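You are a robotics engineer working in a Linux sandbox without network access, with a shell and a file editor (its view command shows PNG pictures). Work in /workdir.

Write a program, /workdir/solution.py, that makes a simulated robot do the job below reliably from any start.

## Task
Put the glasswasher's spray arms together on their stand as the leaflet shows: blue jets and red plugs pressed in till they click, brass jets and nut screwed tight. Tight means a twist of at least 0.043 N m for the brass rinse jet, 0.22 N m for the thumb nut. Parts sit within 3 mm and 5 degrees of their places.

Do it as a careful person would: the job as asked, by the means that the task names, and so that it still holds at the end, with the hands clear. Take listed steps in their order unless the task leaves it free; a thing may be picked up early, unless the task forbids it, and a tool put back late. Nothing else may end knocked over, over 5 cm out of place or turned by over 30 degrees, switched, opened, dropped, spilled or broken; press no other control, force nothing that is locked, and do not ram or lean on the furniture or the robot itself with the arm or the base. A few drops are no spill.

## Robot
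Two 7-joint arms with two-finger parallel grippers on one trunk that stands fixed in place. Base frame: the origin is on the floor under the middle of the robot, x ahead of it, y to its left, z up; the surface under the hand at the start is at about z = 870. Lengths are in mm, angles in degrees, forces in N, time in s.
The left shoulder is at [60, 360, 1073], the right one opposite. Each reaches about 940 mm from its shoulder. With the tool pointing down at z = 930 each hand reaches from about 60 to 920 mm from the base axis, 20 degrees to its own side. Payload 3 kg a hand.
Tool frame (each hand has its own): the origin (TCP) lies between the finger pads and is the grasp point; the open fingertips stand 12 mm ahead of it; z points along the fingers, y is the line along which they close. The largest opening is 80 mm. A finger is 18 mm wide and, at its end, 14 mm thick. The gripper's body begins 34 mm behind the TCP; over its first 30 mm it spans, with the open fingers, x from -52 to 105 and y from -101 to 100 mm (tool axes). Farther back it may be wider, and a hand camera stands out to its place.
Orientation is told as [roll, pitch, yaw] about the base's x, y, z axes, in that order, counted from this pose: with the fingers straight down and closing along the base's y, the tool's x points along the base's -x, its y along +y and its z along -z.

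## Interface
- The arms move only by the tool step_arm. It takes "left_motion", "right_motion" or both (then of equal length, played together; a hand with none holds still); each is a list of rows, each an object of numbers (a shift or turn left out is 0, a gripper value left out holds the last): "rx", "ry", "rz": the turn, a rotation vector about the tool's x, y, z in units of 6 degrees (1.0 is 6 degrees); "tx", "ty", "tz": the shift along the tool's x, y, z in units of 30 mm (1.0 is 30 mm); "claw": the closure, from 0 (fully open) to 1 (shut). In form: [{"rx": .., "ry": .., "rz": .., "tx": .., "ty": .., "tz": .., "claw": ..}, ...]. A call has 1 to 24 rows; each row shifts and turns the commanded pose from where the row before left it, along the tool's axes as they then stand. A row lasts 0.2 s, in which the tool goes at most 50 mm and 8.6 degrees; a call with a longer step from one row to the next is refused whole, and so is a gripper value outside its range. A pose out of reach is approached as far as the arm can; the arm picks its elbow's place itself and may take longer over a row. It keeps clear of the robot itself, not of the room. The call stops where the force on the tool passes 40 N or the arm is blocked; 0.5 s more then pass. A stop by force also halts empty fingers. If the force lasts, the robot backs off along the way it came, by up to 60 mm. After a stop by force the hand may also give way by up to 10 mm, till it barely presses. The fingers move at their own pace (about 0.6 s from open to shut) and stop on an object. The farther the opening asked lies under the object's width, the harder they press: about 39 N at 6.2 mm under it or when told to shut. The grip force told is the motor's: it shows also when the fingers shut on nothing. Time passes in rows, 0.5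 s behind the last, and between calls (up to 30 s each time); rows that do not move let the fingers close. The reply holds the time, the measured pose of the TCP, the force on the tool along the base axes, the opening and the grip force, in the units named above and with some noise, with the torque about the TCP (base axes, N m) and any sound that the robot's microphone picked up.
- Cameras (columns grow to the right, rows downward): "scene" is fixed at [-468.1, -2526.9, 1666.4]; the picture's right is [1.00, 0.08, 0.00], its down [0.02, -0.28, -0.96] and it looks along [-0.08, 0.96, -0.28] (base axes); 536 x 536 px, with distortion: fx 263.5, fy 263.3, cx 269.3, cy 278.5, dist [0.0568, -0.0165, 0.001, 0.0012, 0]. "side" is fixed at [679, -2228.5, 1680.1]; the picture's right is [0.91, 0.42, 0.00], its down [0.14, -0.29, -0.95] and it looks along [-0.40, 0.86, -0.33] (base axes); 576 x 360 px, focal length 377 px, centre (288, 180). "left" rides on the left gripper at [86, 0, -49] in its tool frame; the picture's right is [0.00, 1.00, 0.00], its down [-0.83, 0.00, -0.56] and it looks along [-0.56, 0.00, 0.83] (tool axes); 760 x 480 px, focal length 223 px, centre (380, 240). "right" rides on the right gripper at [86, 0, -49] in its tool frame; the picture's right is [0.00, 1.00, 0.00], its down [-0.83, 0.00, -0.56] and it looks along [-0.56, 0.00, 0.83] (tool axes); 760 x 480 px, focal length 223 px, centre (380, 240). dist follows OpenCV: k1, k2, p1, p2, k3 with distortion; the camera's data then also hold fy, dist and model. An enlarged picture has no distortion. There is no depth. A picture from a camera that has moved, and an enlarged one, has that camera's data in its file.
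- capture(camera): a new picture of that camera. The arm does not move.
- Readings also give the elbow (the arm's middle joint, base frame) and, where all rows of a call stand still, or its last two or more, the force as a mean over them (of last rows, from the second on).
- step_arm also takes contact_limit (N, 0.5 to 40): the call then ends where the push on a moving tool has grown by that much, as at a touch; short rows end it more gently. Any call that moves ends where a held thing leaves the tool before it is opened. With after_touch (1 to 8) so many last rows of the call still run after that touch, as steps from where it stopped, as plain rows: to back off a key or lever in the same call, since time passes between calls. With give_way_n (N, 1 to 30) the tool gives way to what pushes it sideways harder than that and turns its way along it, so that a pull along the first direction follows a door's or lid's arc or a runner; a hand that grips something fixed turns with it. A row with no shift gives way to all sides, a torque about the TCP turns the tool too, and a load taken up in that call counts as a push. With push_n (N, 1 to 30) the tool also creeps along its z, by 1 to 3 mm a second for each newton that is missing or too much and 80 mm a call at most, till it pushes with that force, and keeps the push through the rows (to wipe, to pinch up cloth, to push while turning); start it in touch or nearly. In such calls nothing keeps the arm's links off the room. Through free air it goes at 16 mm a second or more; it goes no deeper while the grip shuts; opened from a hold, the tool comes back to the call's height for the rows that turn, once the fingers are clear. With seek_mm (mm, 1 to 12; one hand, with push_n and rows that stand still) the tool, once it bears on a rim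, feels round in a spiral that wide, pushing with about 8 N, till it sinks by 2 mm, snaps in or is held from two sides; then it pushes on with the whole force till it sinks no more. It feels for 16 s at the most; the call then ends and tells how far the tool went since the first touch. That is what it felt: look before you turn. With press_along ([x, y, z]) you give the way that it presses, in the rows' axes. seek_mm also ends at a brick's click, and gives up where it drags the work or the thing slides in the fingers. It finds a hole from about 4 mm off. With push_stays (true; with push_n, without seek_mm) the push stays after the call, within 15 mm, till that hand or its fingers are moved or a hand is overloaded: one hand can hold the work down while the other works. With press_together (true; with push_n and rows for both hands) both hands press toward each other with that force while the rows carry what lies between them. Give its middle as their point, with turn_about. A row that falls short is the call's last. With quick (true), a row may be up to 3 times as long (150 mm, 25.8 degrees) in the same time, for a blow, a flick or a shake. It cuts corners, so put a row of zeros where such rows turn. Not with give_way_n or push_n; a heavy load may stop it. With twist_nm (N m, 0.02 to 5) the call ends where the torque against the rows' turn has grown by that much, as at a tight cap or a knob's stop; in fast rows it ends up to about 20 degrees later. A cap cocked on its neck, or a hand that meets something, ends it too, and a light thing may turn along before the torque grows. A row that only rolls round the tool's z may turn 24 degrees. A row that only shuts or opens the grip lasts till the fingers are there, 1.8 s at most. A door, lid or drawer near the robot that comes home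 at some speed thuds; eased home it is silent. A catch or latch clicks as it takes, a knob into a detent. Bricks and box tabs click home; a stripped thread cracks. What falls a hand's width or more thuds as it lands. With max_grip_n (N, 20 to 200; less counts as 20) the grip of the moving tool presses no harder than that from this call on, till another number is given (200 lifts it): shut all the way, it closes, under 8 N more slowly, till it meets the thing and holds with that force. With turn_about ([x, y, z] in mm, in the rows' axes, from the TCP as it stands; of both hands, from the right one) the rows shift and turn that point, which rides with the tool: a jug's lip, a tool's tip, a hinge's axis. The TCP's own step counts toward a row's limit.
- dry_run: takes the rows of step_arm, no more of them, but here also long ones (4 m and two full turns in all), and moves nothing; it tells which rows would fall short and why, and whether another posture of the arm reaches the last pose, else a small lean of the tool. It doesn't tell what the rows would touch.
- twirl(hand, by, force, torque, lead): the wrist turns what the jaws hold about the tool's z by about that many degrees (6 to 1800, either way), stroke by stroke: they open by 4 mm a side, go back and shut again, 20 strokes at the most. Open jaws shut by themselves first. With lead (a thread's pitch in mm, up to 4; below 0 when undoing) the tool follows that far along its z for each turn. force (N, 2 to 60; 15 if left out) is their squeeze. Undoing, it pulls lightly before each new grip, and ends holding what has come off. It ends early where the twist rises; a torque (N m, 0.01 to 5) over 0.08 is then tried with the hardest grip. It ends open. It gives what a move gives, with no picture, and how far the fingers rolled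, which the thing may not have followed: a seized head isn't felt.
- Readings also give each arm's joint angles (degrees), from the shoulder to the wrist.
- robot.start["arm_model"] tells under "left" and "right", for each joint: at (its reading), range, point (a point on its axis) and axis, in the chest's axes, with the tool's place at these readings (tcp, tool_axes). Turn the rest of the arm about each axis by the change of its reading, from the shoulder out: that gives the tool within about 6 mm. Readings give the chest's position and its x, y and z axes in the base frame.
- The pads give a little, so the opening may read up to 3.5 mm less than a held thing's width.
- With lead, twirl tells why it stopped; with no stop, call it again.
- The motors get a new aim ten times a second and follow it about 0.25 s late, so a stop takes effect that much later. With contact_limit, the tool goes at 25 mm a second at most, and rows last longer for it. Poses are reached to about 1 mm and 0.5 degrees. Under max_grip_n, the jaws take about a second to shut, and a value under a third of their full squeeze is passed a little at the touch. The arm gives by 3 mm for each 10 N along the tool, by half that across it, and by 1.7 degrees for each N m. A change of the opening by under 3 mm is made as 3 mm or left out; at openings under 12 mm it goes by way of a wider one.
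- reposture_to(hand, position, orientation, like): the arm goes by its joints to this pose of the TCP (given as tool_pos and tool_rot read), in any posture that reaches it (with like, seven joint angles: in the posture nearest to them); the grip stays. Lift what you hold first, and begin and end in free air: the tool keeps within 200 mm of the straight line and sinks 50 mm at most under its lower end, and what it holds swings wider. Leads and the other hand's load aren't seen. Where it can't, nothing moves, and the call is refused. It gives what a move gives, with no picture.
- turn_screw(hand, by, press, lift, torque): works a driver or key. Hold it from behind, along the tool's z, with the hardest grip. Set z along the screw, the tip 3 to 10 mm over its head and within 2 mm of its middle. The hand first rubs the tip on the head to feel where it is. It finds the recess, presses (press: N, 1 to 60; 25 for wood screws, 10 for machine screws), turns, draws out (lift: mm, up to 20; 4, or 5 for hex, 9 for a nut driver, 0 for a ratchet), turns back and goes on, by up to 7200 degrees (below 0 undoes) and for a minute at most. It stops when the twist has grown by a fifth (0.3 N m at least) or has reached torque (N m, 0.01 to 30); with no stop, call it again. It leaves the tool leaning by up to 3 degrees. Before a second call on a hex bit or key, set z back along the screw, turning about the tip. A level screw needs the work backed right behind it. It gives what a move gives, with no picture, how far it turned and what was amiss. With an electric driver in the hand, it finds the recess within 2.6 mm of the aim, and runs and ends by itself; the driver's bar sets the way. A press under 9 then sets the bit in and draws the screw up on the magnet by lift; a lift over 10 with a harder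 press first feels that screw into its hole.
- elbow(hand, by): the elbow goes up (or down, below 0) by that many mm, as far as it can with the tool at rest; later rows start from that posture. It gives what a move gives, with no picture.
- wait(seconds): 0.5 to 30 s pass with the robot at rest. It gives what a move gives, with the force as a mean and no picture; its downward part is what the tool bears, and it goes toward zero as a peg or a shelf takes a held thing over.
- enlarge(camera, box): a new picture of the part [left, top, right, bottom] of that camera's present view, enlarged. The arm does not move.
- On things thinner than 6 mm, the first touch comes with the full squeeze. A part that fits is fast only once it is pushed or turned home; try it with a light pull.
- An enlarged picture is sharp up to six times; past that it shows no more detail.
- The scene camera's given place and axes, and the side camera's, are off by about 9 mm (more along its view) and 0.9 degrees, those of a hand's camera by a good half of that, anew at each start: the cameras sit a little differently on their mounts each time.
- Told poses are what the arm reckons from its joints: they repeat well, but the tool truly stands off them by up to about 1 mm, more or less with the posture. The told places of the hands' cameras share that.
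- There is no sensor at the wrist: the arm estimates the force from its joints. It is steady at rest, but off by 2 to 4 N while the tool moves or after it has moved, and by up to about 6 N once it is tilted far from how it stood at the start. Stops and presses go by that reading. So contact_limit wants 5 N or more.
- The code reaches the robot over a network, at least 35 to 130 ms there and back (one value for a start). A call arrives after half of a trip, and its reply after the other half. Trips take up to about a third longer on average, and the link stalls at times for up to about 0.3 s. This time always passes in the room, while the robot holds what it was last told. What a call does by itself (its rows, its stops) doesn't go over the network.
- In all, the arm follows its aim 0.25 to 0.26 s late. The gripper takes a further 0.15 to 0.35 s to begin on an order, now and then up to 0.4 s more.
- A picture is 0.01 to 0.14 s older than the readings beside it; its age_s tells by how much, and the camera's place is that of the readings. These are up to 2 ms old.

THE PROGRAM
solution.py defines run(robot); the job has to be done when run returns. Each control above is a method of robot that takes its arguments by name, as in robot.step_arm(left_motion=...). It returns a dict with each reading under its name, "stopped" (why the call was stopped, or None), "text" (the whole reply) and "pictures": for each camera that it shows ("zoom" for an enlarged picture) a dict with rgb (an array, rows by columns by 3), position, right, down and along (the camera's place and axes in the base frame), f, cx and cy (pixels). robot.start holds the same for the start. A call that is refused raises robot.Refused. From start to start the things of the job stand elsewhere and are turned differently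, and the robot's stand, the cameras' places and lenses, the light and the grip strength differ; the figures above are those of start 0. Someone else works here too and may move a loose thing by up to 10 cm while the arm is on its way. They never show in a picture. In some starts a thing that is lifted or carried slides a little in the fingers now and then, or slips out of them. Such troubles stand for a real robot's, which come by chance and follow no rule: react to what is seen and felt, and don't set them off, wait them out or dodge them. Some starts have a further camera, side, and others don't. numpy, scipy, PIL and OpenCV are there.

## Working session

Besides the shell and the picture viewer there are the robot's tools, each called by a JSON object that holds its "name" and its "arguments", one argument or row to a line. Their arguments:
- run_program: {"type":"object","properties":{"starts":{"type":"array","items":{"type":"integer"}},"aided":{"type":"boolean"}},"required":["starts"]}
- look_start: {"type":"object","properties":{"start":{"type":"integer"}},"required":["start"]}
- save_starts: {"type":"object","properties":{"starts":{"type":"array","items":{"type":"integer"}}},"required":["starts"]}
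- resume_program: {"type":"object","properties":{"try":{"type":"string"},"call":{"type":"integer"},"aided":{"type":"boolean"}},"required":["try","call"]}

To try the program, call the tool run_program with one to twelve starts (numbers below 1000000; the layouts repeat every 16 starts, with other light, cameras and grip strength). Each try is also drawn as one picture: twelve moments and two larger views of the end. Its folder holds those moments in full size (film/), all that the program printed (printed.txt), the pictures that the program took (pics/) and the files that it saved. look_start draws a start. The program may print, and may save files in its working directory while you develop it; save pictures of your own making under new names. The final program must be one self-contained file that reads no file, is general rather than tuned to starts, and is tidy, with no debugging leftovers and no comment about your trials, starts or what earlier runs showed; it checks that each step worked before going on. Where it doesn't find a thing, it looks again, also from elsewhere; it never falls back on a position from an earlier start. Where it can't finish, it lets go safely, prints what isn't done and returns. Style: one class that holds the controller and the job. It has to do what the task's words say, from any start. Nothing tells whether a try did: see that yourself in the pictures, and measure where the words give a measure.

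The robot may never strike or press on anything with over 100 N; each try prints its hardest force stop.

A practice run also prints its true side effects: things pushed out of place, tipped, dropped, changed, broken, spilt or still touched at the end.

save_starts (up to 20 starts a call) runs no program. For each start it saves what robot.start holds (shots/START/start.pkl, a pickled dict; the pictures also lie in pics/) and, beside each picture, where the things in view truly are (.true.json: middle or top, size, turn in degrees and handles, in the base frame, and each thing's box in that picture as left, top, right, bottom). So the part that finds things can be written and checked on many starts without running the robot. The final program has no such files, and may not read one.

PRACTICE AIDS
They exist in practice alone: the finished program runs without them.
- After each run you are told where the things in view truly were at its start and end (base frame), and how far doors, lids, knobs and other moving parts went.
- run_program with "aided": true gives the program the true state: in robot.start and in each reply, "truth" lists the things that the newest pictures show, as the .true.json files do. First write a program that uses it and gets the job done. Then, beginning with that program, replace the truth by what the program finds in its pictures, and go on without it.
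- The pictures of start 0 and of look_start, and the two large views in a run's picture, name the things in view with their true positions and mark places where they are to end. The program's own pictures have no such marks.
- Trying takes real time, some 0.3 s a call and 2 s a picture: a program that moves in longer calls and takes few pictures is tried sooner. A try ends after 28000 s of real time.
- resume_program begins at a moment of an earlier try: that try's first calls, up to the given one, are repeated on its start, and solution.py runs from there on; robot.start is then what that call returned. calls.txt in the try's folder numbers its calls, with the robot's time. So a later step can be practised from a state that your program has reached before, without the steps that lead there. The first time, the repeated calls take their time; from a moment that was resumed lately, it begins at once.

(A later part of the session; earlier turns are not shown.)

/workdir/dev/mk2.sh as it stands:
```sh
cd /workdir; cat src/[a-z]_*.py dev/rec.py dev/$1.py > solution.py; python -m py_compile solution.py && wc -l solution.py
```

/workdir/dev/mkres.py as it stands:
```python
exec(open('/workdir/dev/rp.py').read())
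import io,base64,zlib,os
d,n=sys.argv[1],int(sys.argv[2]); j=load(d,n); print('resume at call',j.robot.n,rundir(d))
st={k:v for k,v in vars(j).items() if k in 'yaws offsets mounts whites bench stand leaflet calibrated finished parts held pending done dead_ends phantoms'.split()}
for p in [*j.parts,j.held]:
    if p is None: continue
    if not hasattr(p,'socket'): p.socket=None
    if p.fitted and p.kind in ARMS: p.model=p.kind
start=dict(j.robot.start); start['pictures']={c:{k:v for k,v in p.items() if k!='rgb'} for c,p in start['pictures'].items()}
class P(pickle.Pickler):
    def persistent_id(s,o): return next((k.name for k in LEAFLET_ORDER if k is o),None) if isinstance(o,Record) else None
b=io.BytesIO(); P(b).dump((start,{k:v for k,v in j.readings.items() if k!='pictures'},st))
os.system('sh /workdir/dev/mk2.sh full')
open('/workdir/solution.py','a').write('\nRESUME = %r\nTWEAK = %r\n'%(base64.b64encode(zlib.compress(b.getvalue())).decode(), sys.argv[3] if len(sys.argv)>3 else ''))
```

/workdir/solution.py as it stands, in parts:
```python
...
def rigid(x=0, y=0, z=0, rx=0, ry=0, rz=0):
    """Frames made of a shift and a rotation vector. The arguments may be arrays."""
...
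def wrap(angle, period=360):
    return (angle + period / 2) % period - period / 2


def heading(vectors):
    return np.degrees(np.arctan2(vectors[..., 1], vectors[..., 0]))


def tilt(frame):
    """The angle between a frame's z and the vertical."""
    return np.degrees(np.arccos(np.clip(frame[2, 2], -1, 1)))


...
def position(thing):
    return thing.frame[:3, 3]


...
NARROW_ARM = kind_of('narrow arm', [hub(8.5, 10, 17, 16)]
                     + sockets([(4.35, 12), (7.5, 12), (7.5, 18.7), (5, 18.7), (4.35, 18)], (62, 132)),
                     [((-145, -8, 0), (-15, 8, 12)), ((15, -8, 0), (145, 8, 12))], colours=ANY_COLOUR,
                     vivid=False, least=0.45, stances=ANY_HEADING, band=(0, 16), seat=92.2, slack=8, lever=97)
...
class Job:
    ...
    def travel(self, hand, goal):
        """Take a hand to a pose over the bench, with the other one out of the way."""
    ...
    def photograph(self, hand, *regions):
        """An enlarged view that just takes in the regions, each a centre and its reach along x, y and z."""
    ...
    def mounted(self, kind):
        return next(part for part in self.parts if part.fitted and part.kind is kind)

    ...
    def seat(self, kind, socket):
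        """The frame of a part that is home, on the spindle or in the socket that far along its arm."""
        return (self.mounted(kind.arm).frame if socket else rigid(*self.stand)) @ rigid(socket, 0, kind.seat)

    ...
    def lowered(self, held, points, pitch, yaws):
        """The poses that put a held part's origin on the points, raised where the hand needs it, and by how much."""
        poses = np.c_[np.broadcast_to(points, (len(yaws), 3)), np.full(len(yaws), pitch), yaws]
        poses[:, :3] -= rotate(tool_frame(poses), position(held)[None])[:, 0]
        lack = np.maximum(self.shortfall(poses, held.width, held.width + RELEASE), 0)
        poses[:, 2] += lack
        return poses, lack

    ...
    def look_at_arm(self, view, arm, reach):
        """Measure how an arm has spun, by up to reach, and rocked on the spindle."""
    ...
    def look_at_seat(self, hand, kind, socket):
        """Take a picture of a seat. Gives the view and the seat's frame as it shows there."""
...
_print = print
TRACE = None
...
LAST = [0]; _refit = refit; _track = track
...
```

View /workdir/my/v.png

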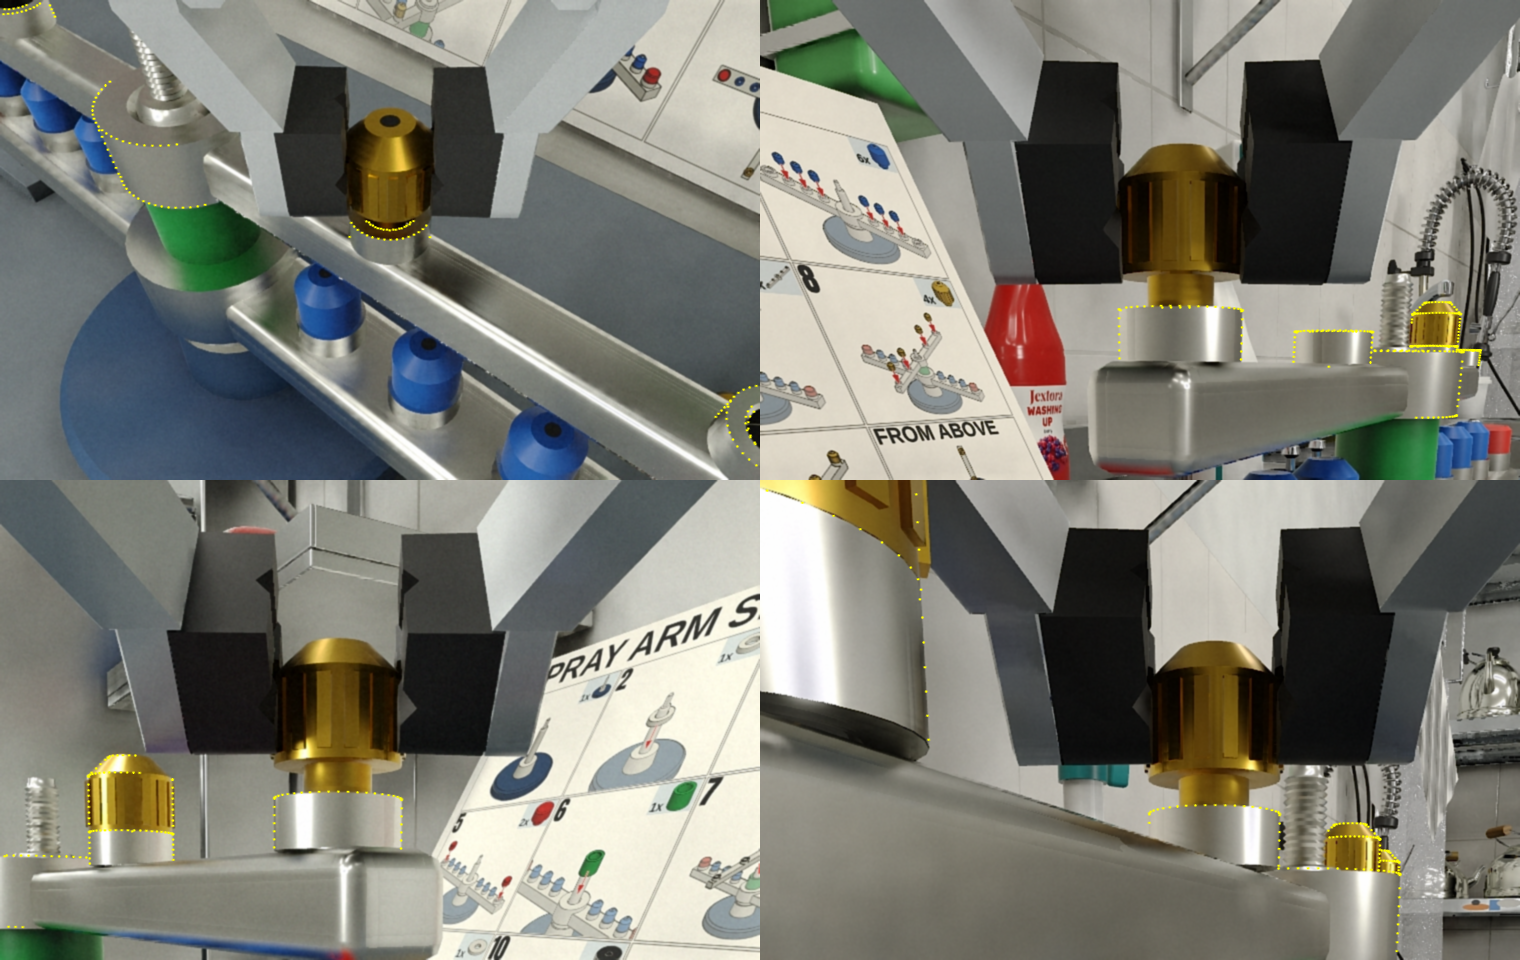

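```bash
cd /workdir && export OMP_NUM_THREADS=1 && cat > dev/exp2.py <<'EOF'
def say(*a): _print(*a,file=TRACE,flush=True)
def experiment(j):
    held=j.held; arm=j.mounted(NARROW_ARM); kind=held.kind
    def witness(hand,tag):
        h0=heading(arm.frame[:3,0]); f=arm.frame
        for reach in ((150,150,15),(60,145,15)):
            view=j.photograph(hand,(position(arm)+[0,0,12],reach)); row=[]
            for off in (0,2,-2,8,-20,37):
                arm.frame=rigid(*position(arm),rz=h0+off)
                try: j.look_at_arm(view,arm,60); row.append(f'{wrap(heading(arm.frame[:3,0])-h0,180):.1f}/{tilt(arm.frame):.1f}/{LAST[0]:.2f}')
                except RuntimeError: row.append(f'X{LAST[0]:.2f}')
            arm.frame=f
            say(tag,j.robot.n,hand,round(view.focal),f'h{h0:.1f}',*row)
    j.look_at_seat('right',kind,-62); witness('left','hover')
    (pose,),_=j.lowered(held,j.seat(kind,-132)[:3,3]+[0,0,12],0,np.array([40.]))
    j.travel('right',pose); j.look_at_seat('right',kind,-132); witness('left','outer')
    j.travel('right',np.r_[j.stand+[4,-138,140],-45,60]); witness('left','low')
    j.travel('right',np.r_[j.stand+[0,62,135],0,60]); witness('left','across')
    j.travel('left',np.r_[j.stand+[-6,138,140],-45,-60]); witness('right','low')
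    j.travel('left',np.r_[j.stand+[-6,68,140],-45,-70]); witness('right','low inner')
    j.travel('left',np.r_[j.stand+[0,-62,135],0,-60]); witness('right','across')
j.run=lambda: experiment(j)
EOF
python dev/mkres.py 023_start18 499 "exec(r'''$(cat dev/exp2.py)''',globals()|{'j':j})" && python -m py_compile solution.py
```

```text
1877 solution.py
resume at call 495 /workdir/runs/023_start18
```

{"name": "resume_program", "arguments": {
  "try": "023_start18",
  "call": 499
}}

```text
start 18: the program ran to its end; ended at 926 s after 32 calls; force stops 0; side effects: arm rinser is still touched; picture: runs/028_start18/film.png
truly, at the start (base frame, mm): thrust ring middle [660.0, -150.0, 891.0], turned -90.0 degrees; wide wash arm middle [790.0, 155.0, 889.0], turned -90.0 degrees; spacer sleeve middle [644.0, -207.0, 889.0], turned -23.0 degrees; narrow rinse arm middle [790.0, -205.0, 887.0], turned -90.0 degrees; spindle washer middle [660.0, -275.0, 888.0], turned -90.0 degrees; push-in jet middle [627.0, 264.0, 885.0], turned 174.0 degrees; push-in jet middle [695.0, 200.0, 885.0], turned -161.0 degrees; push-in jet middle [697.0, 100.0, 885.0], turned 56.0 degrees; push-in jet middle [619.0, 133.0, 885.0], turned 111.0 degrees; push-in jet middle [579.0, 160.0, 885.0], turned -76.0 degrees; push-in jet middle [744.0, -17.0, 885.0], turned -121.0 degrees; flush plug middle [665.0, 275.0, 889.0], turned -90.0 degrees; flush plug middle [720.0, 275.0, 889.0], turned -90.0 degrees; brass rinse jet middle [750.0, -258.0, 885.0], turned 162.0 degrees; brass rinse jet middle [738.0, -158.0, 885.0], turned 30.0 degrees; brass rinse jet middle [720.0, -270.0, 891.0], turned -90.0 degrees
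truly, at the end (base frame, mm): thrust ring middle [655.0, -24.0, 922.0], turned -80.0 degrees; wide wash arm middle [655.0, -24.0, 937.0], turned -91.0 degrees; spacer sleeve middle [655.0, -25.0, 959.0], turned -33.0 degrees; narrow rinse arm middle [656.0, -25.0, 979.0], turned -90.0 degrees; spindle washer middle [660.0, -275.0, 888.0], turned -90.0 degrees; push-in jet middle [656.0, 22.0, 953.0], turned 0.0 degrees; push-in jet middle [652.0, -130.0, 953.0], turned -179.0 degrees; push-in jet middle [654.0, -70.0, 953.0], turned -81.0 degrees; push-in jet middle [658.0, 82.0, 953.0], turned 125.0 degrees; push-in jet middle [653.0, -100.0, 953.0], turned -164.0 degrees; push-in jet middle [657.0, 52.0, 953.0], turned 126.0 degrees; flush plug middle [651.0, -161.0, 951.0], turned -122.0 degrees; flush plug middle [659.0, 113.0, 951.0], turned -117.0 degrees; brass rinse jet middle [748.0, -264.0, 886.0], turned -107.0 degrees; brass rinse jet middle [741.0, -164.0, 886.0], turned -62.0 degrees; brass rinse jet middle [380.0, -430.0, 1161.0], turned -109.0 degrees
time 925.1 real 96 calls 32
```

```bash
cd /workdir; cut -c1-170 runs/028_start18/trace.txt
```

```text
[1 893s]   seat [0.2, -62.4, 111.1] t0.2 h89.9 s0.66
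hover 2 left 699 h89.9 0.1/0.3/0.58 -0.5/1.0/0.45 -0.5/1.0/0.45 -0.5/1.0/0.45 -0.5/0.9/0.46 -0.5/0.9/0.46
hover 3 left 758 h89.9 0.2/0.0/0.59 -0.4/0.5/0.46 -0.4/0.5/0.46 -0.4/0.5/0.46 -0.4/0.6/0.45 -0.4/0.5/0.46
[6 896s]   seat [0.7, -132.3, 110.8] t0.2 h90.1 s0.60
outer 7 left 696 h90.1 -0.0/0.0/0.55 -0.0/0.0/0.55 -0.0/0.0/0.55 -0.0/0.0/0.55 -0.0/0.0/0.55 -0.0/0.0/0.55
outer 8 left 756 h90.1 -0.0/0.2/0.58 -0.0/0.2/0.58 -0.0/0.2/0.58 -0.0/0.2/0.58 -0.0/0.2/0.58 -0.0/0.2/0.58
low 11 left 699 h90.1 -0.0/0.0/0.55 -0.0/0.0/0.54 -0.0/0.0/0.54 -0.0/0.0/0.54 -0.0/0.0/0.54 -0.0/0.0/0.54
low 12 left 756 h90.1 -0.1/0.2/0.55 -0.1/0.2/0.55 -0.1/0.2/0.55 -0.1/0.2/0.55 -0.1/0.2/0.55 -0.1/0.2/0.55
across 15 left 699 h90.1 -0.0/0.1/0.54 -0.0/0.1/0.54 -0.0/0.1/0.54 -0.1/0.1/0.54 -0.1/0.1/0.54 -0.0/0.1/0.54
across 16 left 756 h90.1 -0.1/0.2/0.56 -0.1/0.2/0.56 -0.1/0.2/0.56 -0.1/0.2/0.56 -0.1/0.2/0.56 -0.1/0.2/0.56
low 22 right 634 h90.1 -0.1/0.6/0.57 -0.1/0.6/0.57 -0.1/0.6/0.57 -0.1/0.6/0.57 -0.1/0.6/0.57 -0.1/0.6/0.57
low 23 right 786 h90.1 -0.1/0.3/0.61 -0.1/0.2/0.62 -0.1/0.2/0.62 -0.1/0.2/0.62 -0.1/0.3/0.60 -0.1/0.3/0.59
low inner 27 right 634 h90.1 -0.0/0.5/0.55 0.1/0.4/0.55 -0.0/0.5/0.55 0.1/0.4/0.54 -0.0/0.4/0.55 -0.0/0.4/0.55
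low inner 28 right 786 h90.1 -0.0/0.3/0.59 -0.0/0.3/0.59 -0.0/0.3/0.59 -0.0/0.3/0.59 -0.0/0.3/0.59 -0.0/0.3/0.59
across 31 right 634 h90.1 0.3/0.9/0.40 0.3/0.9/0.40 0.3/0.9/0.40 -0.2/0.7/0.45 0.3/0.9/0.40 0.3/0.8/0.40
across 32 right 786 h90.1 0.2/0.6/0.45 0.2/0.6/0.45 0.2/0.6/0.45 0.2/0.6/0.45 0.2/0.6/0.45 0.2/0.6/0.45
**** time 925.1 real 96 calls 32
```

```bash
cd /workdir && wc -l src/*.py && cat src/h_act.py
```

```text
  322 src/a_geometry.py
  255 src/b_vision.py
  305 src/c_control.py
  157 src/d_look.py
  152 src/e_survey.py
  173 src/f_plan.py
   92 src/g_close.py
  319 src/h_act.py
 1775 total

    # ------------------------------------------------------------ handling the parts

    def rise(self, hand, distance):
        """Go straight up. After a push the first try falls short by what the arm gave."""
        goal = raised(self.pose(hand), distance)
        for _ in range(2):
            if self.pose(hand)[2] < goal[2] - 3:
                stopped = self.glide(hand, goal, step=20)['stopped']
                if stopped:
                    raise RuntimeError(f'the {hand} hand was stopped: {stopped}')

    def lower(self, hand, goal, feel, push=8):
        """Come straight down to a pose, feeling the last of the way. Gives how far short the hand stopped."""
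        self.move(hand, raised(goal, max(self.pose(hand)[2] - goal[2], feel)), raised(goal, feel))
        self.glide(hand, goal, step=np.clip(feel / 8, 1.5, 4), contact_limit=push)
        return self.pose(hand)[2] - goal[2]

    def back_off(self, hand, trouble):
        """Rise from the work and report the trouble."""
        self.rise(hand, HOVER)
        raise RuntimeError(trouble)

    def pick(self, grip):
        """Look at a part from over the grip, settle the grip on what shows, and lift the part."""
        hand, name = grip.hand, grip.part.kind.name
        self.set_jaws(hand, grip.opening)
        for _ in range(3):
            first = grip.pose
            self.travel(hand, raised(first, HOVER))
            grip = self.choose_grip([self.look_at_loose(hand, grip.part)], grip.onwards, [hand], first)
            if grip is None:
                raise RuntimeError(f'the {name} lies otherwise than it seemed')
            if norm(grip.pose - first) < 12:
                break
        else:
            self.travel(hand, raised(grip.pose, HOVER))
        if abs(self.opening(hand) - grip.opening) > 1:
            self.set_jaws(hand, grip.opening + 7)
            self.set_jaws(hand, grip.opening)
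        if self.lower(hand, grip.pose, 20) > 3:
            self.back_off(hand, f'the fingers met something beside the {name}')
        self.set_jaws(hand, 0)
        width = self.opening(hand) + PAD_GIVE
        if width < 0.65 * grip.width:
            self.set_jaws(hand, grip.opening)
            self.back_off(hand, f'the fingers missed the {name}')
        self.held = gripped(changed(grip, pose=self.pose(hand), width=width,
                                    square=grip.square and abs(width - grip.width) < 2))
        self.replace(grip.part)
        self.rise(hand, 25)

    def let_go(self, part):
        """Open the fingers round the held part, which is then known as given, and rise from it."""
        hand, width = self.held.hand, self.held.width
        self.set_jaws(hand, width + RELEASE)
        self.held = None
        self.replace(None, part)
        self.rise(hand, HOVER)

    def put_down(self):
        """Lay the held part on the free table."""
        self.look_at_held()
        held, plan = self.held, self.staging(self.held)
        if plan is None:
            raise RuntimeError(f'there is no place to put the {held.kind.name} down')
        held.socket = None
        self.travel(held.hand, raised(plan.pose, 25))
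        self.lower(held.hand, plan.pose, 14)
        self.let_go(changed(held, frame=plan.frame, stagings=held.stagings + 1))

    def put_in(self, plan):
        """Line the held part up with its seat by sight, lower it there and let it go."""
        held, hand, kind = self.held, self.held.hand, self.held.kind
        held.socket, held.misses = plan.socket, held.misses + 1
        entry = (kind.stem if kind.arm else STAND.top - kind.seat) - (kind.proud - 1)
        hover = raised(plan.pose, entry - plan.lack + 16)
        eye = (tool_frame(hover) @ CAMERA_MOUNT)[2, 3] - self.seat(kind, plan.socket)[2, 3]
        self.travel(hand, raised(hover, max(EYE_HEIGHT - eye, 0)))
        aim = self.look_at_seat(hand, kind, plan.socket)[1][:3, 3] + [0, 0, kind.proud - 1]
        self.chart()
        if eye < EYE_HEIGHT - 10:
            self.move(hand, hover)
        if not self.look_at_held():
            raise RuntimeError(f'the {kind.name} does not sit well between the fingers')
        (goal,), (lack,) = self.lowered(held, aim, upright_pitch(held), plan.pose[4:])
        if lack > kind.slack + 2.6 or norm(goal - plan.pose) > 15:
            raise RuntimeError(f'the {kind.name} has shifted between the fingers')
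        if self.lower(hand, raised(goal, -min(lack, 1)), entry - lack + 5, 9) > 3.5:
            self.back_off(hand, f'the {kind.name} did not go in')
        if kind.arm is NARROW_ARM:
            self.follow_socket(goal)
        self.pending = self.as_placed(held, 0)
        self.let_go(self.pending)

    def follow_socket(self, goal):
        """The touch of a jet may set the light arm spinning. Go after its socket before letting go."""
        held, arm = self.held, self.mounted(self.held.kind.arm)
        for _ in range(2):
            before = heading(arm.frame[:3, 0])
            self.look_at_seat(held.hand, held.kind, held.socket)
            spin = wrap(heading(arm.frame[:3, 0]) - before)
            if abs(np.radians(spin) * held.socket) < 2.5:
                return
            self.rise(held.hand, 6)
            goal = np.r_[self.stand + rigid(rz=spin)[:3, :3] @ (goal[:3] - self.stand), goal[3], goal[4] + spin]
            self.lower(held.hand, goal, 7.5, 9)

    def as_placed(self, held, misses):
        """The record of a held part once it has been let go over its seat."""
        turn = heading((self.tool(held.hand) @ held.frame)[:3, 0])
        frame = rigid(*self.seat(held.kind, held.socket)[:3, 3] + [0, 0, held.kind.proud], rz=turn)
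        return changed(held, model=head_of(held.kind), frame=frame, fitted=True, fast=False, filled=[],
                       misses=misses)

    def press(self, hand, pose):
        """Push on a jet or plug with the shut fingers, harder and harder, till it clicks. Tells whether it did."""
        self.set_jaws(hand, 0)
        for push in (22, 28, 34):
            self.move(hand, raised(pose, 10), raised(pose, 3))
            reply = self.glide(hand, raised(pose, -38), step=2, contact_limit=push)
            self.rise(hand, pose[2] + 10 - self.pose(hand)[2])
            if 'snap' in str(reply.get('heard')):
                return True
        return False

    def screw(self, hand, pose, kind):
        """Turn a jet or the nut till the twist rises, and try that again. Tells whether it is tight."""
        if self.lower(hand, pose, 12) > 3:
            self.back_off(hand, f'the fingers met something beside the {kind.name}')
        tight = 0
        for _ in range(8):
            before = self.joints(hand)[6]
            reply = self.command('twirl', hand=hand, by=1800, **kind.twist)
            self.yaws[hand] += SIDES[hand] * (self.joints(hand)[6] - before)
            tight = tight + 1 if 'twist' in str(reply['stopped']) else 0
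            if tight == 2 or reply['stopped'] and not tight:
                break
        return tight == 2

    def secure(self):
        """Press or screw home the part that was put in its place, if it takes that, and see that it is home."""
        part, kind = self.pending, self.pending.kind
        if kind.proud or part.misses:
            plan = self.station(part)
            if plan is None:
                raise RuntimeError(f'the {kind.name} is out of reach')
            part.hand = plan.hand
            self.set_jaws(part.hand, 2 * kind.radius + 9)
            self.travel(part.hand, raised(plan.pose, 25))
        hand, gap = part.hand, self.measure_gap()
        if kind.proud and not part.fast:
            level = kind.band[0] + 0.6 if kind.twist else kind.lathes[0].top
            pose = np.r_[position(part) + [0, 0, level + PAD_TIP], plan.pose[3:]]
            part.fast = self.screw(hand, pose, kind) if kind.twist else self.press(hand, pose)
            self.move(hand, raised(np.r_[pose[:3], self.pose(hand)[3:]], 25))
            self.travel(hand, raised(pose, 25))
            gap = self.measure_gap()
        if gap > (2 if part.fast or not kind.proud else 0.5) or kind.twist and not part.fast:
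            part.fast = False
            raise RuntimeError(f'the {kind.name} is not home')
        self.tick_off()

    def tick_off(self):
        """Count the part that was put in its place as home."""
        part, self.pending = self.pending, None
        self.done.append(part.kind)
        if part.socket:
            arm = self.mounted(part.kind.arm)
            arm.model, arm.filled = with_insert(arm.model, part.kind, part.socket), [*arm.filled, part.socket]
            self.replace(part)

    def turn_arm(self, plan):
        """Turn a mounted arm on the spindle, with the fingers astride its bar."""
        arm, hand = plan.arm, plan.hand
        self.set_jaws(hand, plan.width + 10)
        self.travel(hand, raised(plan.arc[0], 30))
        if self.lower(hand, plan.arc[0], 24) > 3:
            self.back_off(hand, f'the fingers met the {arm.kind.name}')
        self.set_jaws(hand, plan.width + 1)
        self.move(hand, *plan.arc[1:], contact_limit=12)
        self.set_jaws(hand, plan.width + 10)
        arm.frame = rigid(*position(arm), rz=heading(arm.frame[:3, 0]) + plan.arc[-1, 4] - plan.arc[0, 4])
        self.chart()
        self.rise(hand, HOVER)

    def turn_to(self, kind, goal):
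        """The shortest turn that brings an arm to a heading; none if it is not on the stand yet."""
        return wrap(goal - heading(self.mounted(kind).frame[:3, 0]), 180) if kind in self.done else 0

    def arrange(self, wide, narrow, tolerance):
        """Turn the mounted arms to these headings. The wide one can be reached only while they cross."""
        for _ in range(12):
            self.inspect()
            turn = self.turn_to(WIDE_ARM, wide)
            if abs(turn) > tolerance:
                step = np.clip(turn, -50, 50)
                plan = self.swing(WIDE_ARM, step) or self.swing(
                    NARROW_ARM, self.turn_to(NARROW_ARM, wide - turn + step / 2 + 90))
            elif abs(self.turn_to(NARROW_ARM, narrow)) > tolerance:
                plan = self.swing(NARROW_ARM, self.turn_to(NARROW_ARM, narrow))
            else:
                return
            if plan is None:
                raise RuntimeError('the arms cannot be turned')
            self.turn_arm(plan)
        raise RuntimeError('the arms do not stay as they are turned')

    # ------------------------------------------------------------ the course of the work

    def next_kind(self):
        return next((kind for kind in LEAFLET_ORDER if self.done.count(kind) < kind.count), None)

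    def advance(self):
        """Take the next step that the state of the work calls for."""
        kind = self.next_kind()
        if self.map is None:
            self.find_stand()
            self.chart()
        elif not self.calibrated:
            self.calibrate()
            self.calibrated = True
            self.survey(LEAFLET_ORDER, tuple(SIDES))
        elif self.pending:
            self.secure()
        elif self.held:
            plan = (self.held.kind is kind and self.held.misses < 3 and not self.turned_away(kind)
                    and self.placing(self.held, 1.2))
            if plan:
                self.put_in(plan)
            else:
                self.put_down()
        elif kind:
            self.fetch(kind)
        else:
            self.arrange(WORK_HEADING, WORK_HEADING - 90, 1.2)
            self.finished = True

    def turned_away(self, kind):
        return kind.arm is not None and abs(self.turn_to(kind.arm, WORK_HEADING)) > 15

    def fetch(self, kind):
        """Pick up a part of this kind. What the arms are about to cover is laid aside first."""
        if kind is WIDE_ARM or self.turned_away(kind):
            grip = self.choose_grip(self.in_the_way(), [self.staging])
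            if grip:
                return self.pick(grip)
            if kind.arm:
                self.arrange(WORK_HEADING, WORK_HEADING, 6)
        grip = self.choose_grip(self.loose(kind), [self.placing, self.staging])
        if grip:
            return self.pick(grip)
        if WIDE_ARM in self.done:
            self.uncover(kind)
        raise RuntimeError(f'no {kind.name} was to be ' + ('reached' if self.loose(kind) else 'seen'))

    def uncover(self, kind):
        """Turn the arms away from a part that has come to lie under them, or from where it may lie hidden."""
        turns = [turn for turn in WORK_HEADING + np.array([45, -45, 90, 25, -25, 0])
                 if abs(self.turn_to(WIDE_ARM, turn)) > 12]
        turn = min(turns, key=lambda turn: min((self.hindrance(part, turn) for part in self.loose(kind)), default=0)
                   + 0.03 * abs(turn - WORK_HEADING))
        self.arrange(turn, turn, 6)

    def recover(self):
        """After a setback, see what is still in the jaws or in its place, and look for what is not."""
        hands = sorted(SIDES, key=lambda hand: -norm(self.pose(hand) - self.rest_pose(hand)))
        self.dead_ends.append(self.pose(hands[0]))
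        if self.pending:
            self.pending.misses += 1
            if self.pending.misses > 2 and self.pending.fast:
                self.tick_off()
            elif self.pending.misses > 2:
                self.replace(self.pending)
                self.pending = None
        if self.held and self.opening(self.held.hand) < self.held.width - 6:
            lost, self.held = self.held, None
            if lost.socket is not None and norm(self.pose(lost.hand)[:2] - self.seat(lost.kind, lost.socket)[:2, 3]) < 40:
                self.pending = self.as_placed(lost, 2)
                self.replace(None, self.pending)
        if self.calibrated and (not self.held or self.held.kind.arm):
            self.inspect()
        missing = [kind for kind in LEAFLET_ORDER if len(self.loose(kind)) < self.to_find(kind)]
        if self.calibrated and missing and not self.held:
            self.survey(missing, hands)

    def work(self):
        """Go on step by step till all is done, or till the setbacks at one part become too many."""
        setbacks, troubled = {}, False
        while not self.finished and setbacks.get(len(self.done), 0) < PATIENCE:
            try:
                if troubled and self.map:
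                    troubled = False
                    self.recover()
                self.advance()
            except RuntimeError as trouble:
                print(f'Setback: {trouble}.')
                setbacks[len(self.done)], troubled = setbacks.get(len(self.done), 0) + 1, True

    def withdraw(self):
        """Put down what is still held and take both hands away."""
        steps = [self.put_down] * bool(self.held) + [partial(self.rest, hand) for hand in SIDES]
        for step in steps if self.map else ():
            try:
                step()
            except RuntimeError as trouble:
                print(f'While withdrawing: {trouble}.')

    def run(self):
        self.work()
        self.withdraw()
        left = [f'{kind.count - self.done.count(kind)} x {kind.name}' for kind in LEAFLET_ORDER
                if self.done.count(kind) < kind.count]
        print('The spray arms are assembled.' if self.finished else
              'Not done: ' + ', '.join([*left, 'setting the arms crosswise']) + '.')


def run(robot):
    Job(robot).run()
```

```bash
cd /workdir && cat src/g_close.py src/d_look.py
```

```text
    # ------------------------------------------------------------ looking closely

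    def look_at_loose(self, hand, part):
        """Find a loose part anew from close by."""
        kind = part.kind
        view = self.photograph(hand, (middle(part), np.full(3, 60 if kind in ARMS else kind.radius + 8)))
        others = self.scenery(view, part)
        if kind in ARMS:
            trials = grid(around(8, 1), around(8, 1), [0], [0], [0], around(3, 1))
            found = refit(view, view.room, part, others, (3, 3, 0.5, 0.05, 0.05, 3), trials, 1)
        else:
            found = changed(self.locate(view, kind, middle(part), others, 9, part), stagings=part.stagings)
        if found.score < 0.8 * kind.least:
            self.phantoms.append(middle(part))
            self.replace(part)
            raise RuntimeError(f'the {kind.name} is not where it was')
        self.replace(part, found)
        return found

    def look_at_held(self):
        """Measure how the part sits between the fingers, more widely if it has slid. Tells whether it shows."""
        held = self.held
        for margin in (6, 13, 6):
            centre = carry(self.tool(held.hand), middle(held)[None])[0]
            view = self.photograph(held.hand, (centre, np.full(3, held.kind.radius + margin)))
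            trials = grid(around(margin, 0.7), [0], around(margin, 0.7), [0], around(2 * margin + 8, 5), [0])
            found = track(view, view.tool, held, self.scenery(view, held), (3, 0.3, 3, 2, 6, 2), trials, 0.6)
            slide = norm(middle(found) - middle(held))
            if found.score > 0.3:
                held.frame = found.frame
                if slide < 3.5 and found.score > 0.45 * held.kind.vivid:
                    break
        return found.score > 0.3

    def look_at_spindle(self, view):
        """The frame of the stand as a view shows it."""
        trials = grid(around(3, 0.5), around(3, 0.5), [0], [0], [0], [0])
        found = refit(view, view.room, body(STAND, rigid(*self.stand)), self.scenery(view, STAND, self.pending),
                      (2, 2, 0.3, 0.2, 0.2, 0.01), trials, 0.7)
        if found.score < 0.2:
            raise RuntimeError('the stand is not where it was')
        return found.frame

    def look_at_arm(self, view, arm, reach):
        """Measure how an arm has spun, by up to reach, and rocked on the spindle."""
        frame = rigid(*self.stand + [0, 0, arm.kind.seat], rz=heading(arm.frame[:3, 0]))
        spin, rock = grid(around(reach, 0.5), around(4, 1))
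        turns = Rotation.from_matrix((rigid(rz=spin) @ frame @ rigid(ry=rock) @ inv(frame))[:, :3, :3])
        trials = np.r_[np.zeros((3, len(spin))), turns.as_rotvec(degrees=True).T]
        found = track(view, view.room, changed(arm, frame=frame), self.scenery(view, arm),
                      (0.7, 0.7, 0.5, 2, 2, reach), trials, 1)
        if found.score < 0.3:
            raise RuntimeError(f'the {arm.kind.name} is not as it was')
        arm.frame = found.frame

    def look_at_seat(self, hand, kind, socket):
        """Take a picture of a seat. Gives the view and the seat's frame as it shows there."""
        if socket:
            view = self.photograph(hand, (self.seat(kind, socket)[:3, 3], (32, 32, 15)),
                                   (self.seat(kind, socket / 2)[:3, 3], (14, 14, 5)))
            self.look_at_arm(view, self.mounted(kind.arm), 8)
            return view, self.seat(kind, socket)
        view = self.photograph(hand, (self.stand + [0, 0, 15], (50, 50, 0)), (self.stand + [0, 0, 120], (25, 25, 20)))
        return view, self.look_at_spindle(view) @ rigid(z=kind.seat)

    def measure_gap(self):
        """Find the part that was put in its place. Gives how far it stands over its seat."""
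        part, kind = self.pending, self.pending.kind
        view, seat = self.look_at_seat(part.hand, kind, part.socket)
        guess = changed(part, frame=seat @ rigid(rz=heading(part.frame[:3, 0]) * (kind in ARMS)))
        trials = grid([0], [0], span(-1, kind.proud + kind.slack + 6, 0.3), [0], [0], around(8 * (kind in ARMS), 1))
        found = refit(view, view.room, guess, self.scenery(view, part), (0.3, 0.3, 9, 3, 3, 5), trials, 0.5)
        if found.score < (0.45 if kind.vivid else 0.22):
            raise RuntimeError(f'the {kind.name} does not show in its place')
        part.frame = found.frame
        return (inv(seat) @ found.frame)[2, 3]

    def inspect(self):
        """Look down on the stand, and measure anew where it is and how its arms stand."""
        hand = side_of(self.stand[1])
        self.travel(hand, np.r_[self.stand + [-30, 70 * SIDES[hand], 250], 0, 0])
        view = self.photograph(hand, (self.stand + [0, 0, 70], (150, 150, 50)))
        trials = grid(around(40, 1.5), around(40, 1.5), [0], [0], [0], [0])
        found = track(view, view.room, body(STAND, rigid(*self.stand)), self.scenery(view, STAND),
                      (5, 5, 0.05, 0.01, 0.01, 0.01), trials, 2)
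        if found.score > 0.3 and norm(position(found) - self.stand) > 2.5:
            self.stand = position(found)
        for kind in ARMS[::-1]:
            if kind in self.done:
                self.look_at_arm(view, self.mounted(kind), 90)
        self.chart()

    # ------------------------------------------------------------ taking pictures

    def view(self, hand, picture):
        """A picture made ready for fitting, with the frames of the room and the tool in its camera's axes.

        The jets and plugs that are home lose their colour, so that they are not taken for loose ones.
        """
        rgb = picture['rgb'].astype(np.float32)
        hsv = cv2.cvtColor(cv2.GaussianBlur(rgb + 1, (0, 0), 1) / np.float32(self.whites[hand]), cv2.COLOR_RGB2HSV)
        hsv[..., 0] = (hsv[..., 0] + 30) % 360
        view = Record(hand=hand, told=self.tool(hand), room=inv(self.camera(hand)), tool=inv(self.mounts[hand]),
                      opening=self.opening(hand), focal=picture['f'],
                      centre=np.array([picture['cx'], picture['cy']]) - 0.5,
                      soft=cv2.GaussianBlur(16 * np.sqrt(rgb), (0, 0), 0.8), hsv=hsv, fields={}, masks={})
        for part in self.parts:
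            for head in part.model.lathes[len(part.kind.lathes):]:
                points = carry(view.room @ part.frame, head.rims[:, :3] * [1.1, 1.1, 1] + head.at)
                if points[:, 2].min() > 10:
                    cv2.fillConvexPoly(hsv, cv2.convexHull(project(view, points).astype(np.int32)), (0, 0, 1))
        return view

    def photograph(self, hand, *regions):
        """An enlarged view that just takes in the regions, each a centre and its reach along x, y and z."""
        corners = np.vstack([centre + grid(*[(-1, 1)] * 3).T * reach for centre, reach in regions])
        whole = self.robot.start['pictures'][hand]
        size = np.array(whole['rgb'].shape[1::-1])
        lens = Record(focal=whole['f'], centre=np.array([whole['cx'], whole['cy']]))
        pixels = np.clip(project(lens, carry(inv(self.camera(hand)), corners)), 0, size)
        half = np.clip((np.ptp(pixels, axis=0) / size).max(), 1 / 6, 1) * size / 2
        centre = np.clip((pixels.min(0) + pixels.max(0)) / 2, half, size - half)
        box = np.rint(np.r_[centre - half, centre + half]).astype(int).tolist()
        return self.view(hand, self.command('enlarge', camera=hand, box=box)['pictures']['zoom'])

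    def scenery(self, view, *left_out):
        """What may hide things in a view, as bodies in the camera's axes."""
        things = [part for part in self.parts if not any(part is other for other in left_out)]
        if self.stand is not None and not any(other is STAND for other in left_out):
            things.append(body(STAND, rigid(*self.stand)))
        bodies = [body(jaws(view.opening)[0], view.tool)] + [body(t.model, view.room @ t.frame) for t in things]
        if self.held and self.held.hand == view.hand and not any(other is self.held for other in left_out):
            bodies.append(body(self.held.model, view.tool @ self.held.frame))
        return bodies

    # ------------------------------------------------------------ finding the stand and calibrating

    def sight_stand(self, view):
        return sighting(view, STAND, lambda at: view.room @ rigid(*at), self.scenery(view, STAND))

    def spot_stand(self, view, level):
        """Seek the stand's blue foot anywhere in a view. Gives the quality of the match and the place."""
        seen = self.sight_stand(view)
        places = grid(span(350, 950, 5), span(-500, 500, 5), [level])
        foot = circles([(55, 17), (40, 17)], 25)[:, :3]
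        share = sample(colour_mask(view, STAND), project(view, carry(seen.place(places), foot))).mean(1)
        guess = places[:, share >= share.max() - 0.05].mean(1)
        guess = best_of(seen, guess, guess[:, None] + grid(around(24, 2), around(24, 2), [0]), 3)
        place = fit([seen], guess, (5, 5, 0.05))
        return share.max() * quality(seen, place), place

    def find_stand(self):
        """Find the stand roughly, in the pictures of the start or else from other directions."""
        level = 870 - TABLE_TOP
        views = [self.view(hand, self.robot.start['pictures'][hand]) for hand in SIDES]
        for turn in (25, -50, 0):
            score, place = max((self.spot_stand(view, level) for view in views), key=lambda found: found[0])
            if score > 0.15:
                self.bench, self.stand = place, place
                self.leaflet = self.leaflet_at(185, 0, -330, 420)
                return
            for hand in SIDES:
                self.move(hand, self.pose(hand) + [-40, 0, 20, 0, turn * SIDES[hand]])
            views = [self.view(hand, self.command('capture', camera=hand)['pictures'][hand]) for hand in SIDES]
        raise RuntimeError('the stand is not to be seen')

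    def calibrate(self):
        """Find how the cameras sit on the hands, from the finger pads and two views each of the stand."""
        pads, stands, sheets = [], [], []
        for hand, side in SIDES.items():
            self.set_jaws(hand, FULL_OPENING)
            for stop in ([-40, 70 * side, 195, -28, -35 * side], [-40, 200 * side, 250, 0, 10 * side]):
                self.travel(hand, np.r_[self.stand, 0, 0] + stop)
                stands.append(self.photograph(hand, (self.stand + [0, 0, 10], (72, 72, 12)),
                                              (self.stand + [0, 0, 125], (12, 12, 12))))
                if stop[3]:
                    sheets.append(self.photograph(hand, (self.stand + [270, 0, 70], (30, 330, 70))))
            pads.append(self.photograph(hand, (self.pose(hand)[:3], (15, 62, 15))))
        self.solve_mounts(pads, stands)
        for view in sheets:
            view.room = inv(view.told @ self.mounts[view.hand])
        self.measure_leaflet(sheets)

    def solve_mounts(self, pads, stands):
        """Fit both mounts, the stand's place and a small error in each told pose to the views."""
        mount = {'left': slice(0, 6), 'right': slice(6, 12)}
        guess = np.r_[np.zeros(12), self.stand, np.zeros(3 + 3 * len(stands))]
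        spread = np.r_[[4, 4, 4, 0.6, 0.6, 0.6] * 2, 20, 20, 0.5, [0.7] * 3, [0.3] * 3 * len(stands)]

        def mount_of(hand, values):
            return CAMERA_MOUNT @ rigid(*values[mount[hand]])

        def pad_sighting(view):
            return sighting(view, jaws(FULL_OPENING)[1], lambda v: inv(mount_of(view.hand, v)), [])

        def stand_sighting(view, error):
            def place(v):
                told = rigid(*(SIDES[view.hand] * v[15:18] - v[error:error + 3])) @ view.told
                return inv(told @ mount_of(view.hand, v)) @ rigid(*v[12:15])

            return sighting(view, STAND, place, self.scenery(view, STAND))

        def search(seen, values, first, offsets, tolerance):
            trials = np.tile(values[:, None], offsets.shape[1])
            trials[first:first + 3] += offsets
            return best_of(seen, values, trials, tolerance)

        values, sightings = guess, []
        for view in pads:
            sightings.append(pad_sighting(view))
            values = search(sightings[-1], values, mount[view.hand].start, grid(*[around(12, 1)] * 3), 0.7)
        for error, view in zip(range(18, len(guess), 3), stands):
            sightings.append(stand_sighting(view, error))
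            values = search(sightings[-1], values, error, grid(around(18, 1.5), around(18, 1.5), around(8, 2)), 1.5)
        values = fit(sightings, guess, spread, values, windows=(7, 7, 5, 3.5, 2.5))
        if min(quality(seen, values) for seen in sightings) < 0.25:
            raise RuntimeError('the cameras could not be calibrated')
        self.mounts = {hand: mount_of(hand, values) for hand in SIDES}
        self.offsets = {hand: side * values[15:18] for hand, side in SIDES.items()}
        self.bench = self.stand = values[12:15]

    def leaflet_at(self, foot, turn, right, left):
        frame = rigid(*self.bench) @ rigid(foot, 0, TABLE_TOP, rz=turn) @ rigid(ry=LEAFLET_LEAN)
        length = LEAFLET_HEIGHT / np.cos(np.radians(LEAFLET_LEAN))
        return body(model(blocks=[((0, right, 0), (3, left, length))]), frame)

    def measure_leaflet(self, views):
        """Find the leaning plane on which two views show the same print, and the sheet's right edge."""
        greys = [view.soft.mean(2) for view in views]

        def prints(foot, turn, across, up):
            points = carry(self.leaflet_at(foot, turn, 0, 0).frame, grid([0], across, up).T)
            return [sample(grey, project(view, carry(view.room, points))).reshape(len(across), -1)
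                    for view, grey in zip(views, greys)]

        def match(foot, turn):
            a, b = (patch - cv2.blur(patch, (5, 5)) for patch in prints(foot, turn, across, span(12, 125, 3)))
            return (2 * a * b).sum(1) / (a * a + b * b + 10).sum(1)

        across = span(-330, 330, 3)
        foot, turn = max(grid(span(170, 290, 2), around(4, 1)).T, key=lambda trial: match(*trial).mean())
        gain = np.r_[0, np.cumsum(match(foot, turn) - 0.25)]
        right, left = np.unravel_index(np.triu(gain - gain[:, None]).argmax(), (len(gain),) * 2)
        if left - right > 80:
            border = across[right] + span(-12, 40, 0.5)
            brightness = prints(foot, turn, border, span(12, 40, 1))[-1].mean(1)
            self.leaflet = self.leaflet_at(foot - 2, turn, border[(brightness[6:] - brightness[:-6]).argmax()] + 1, 420)
        self.chart()
```

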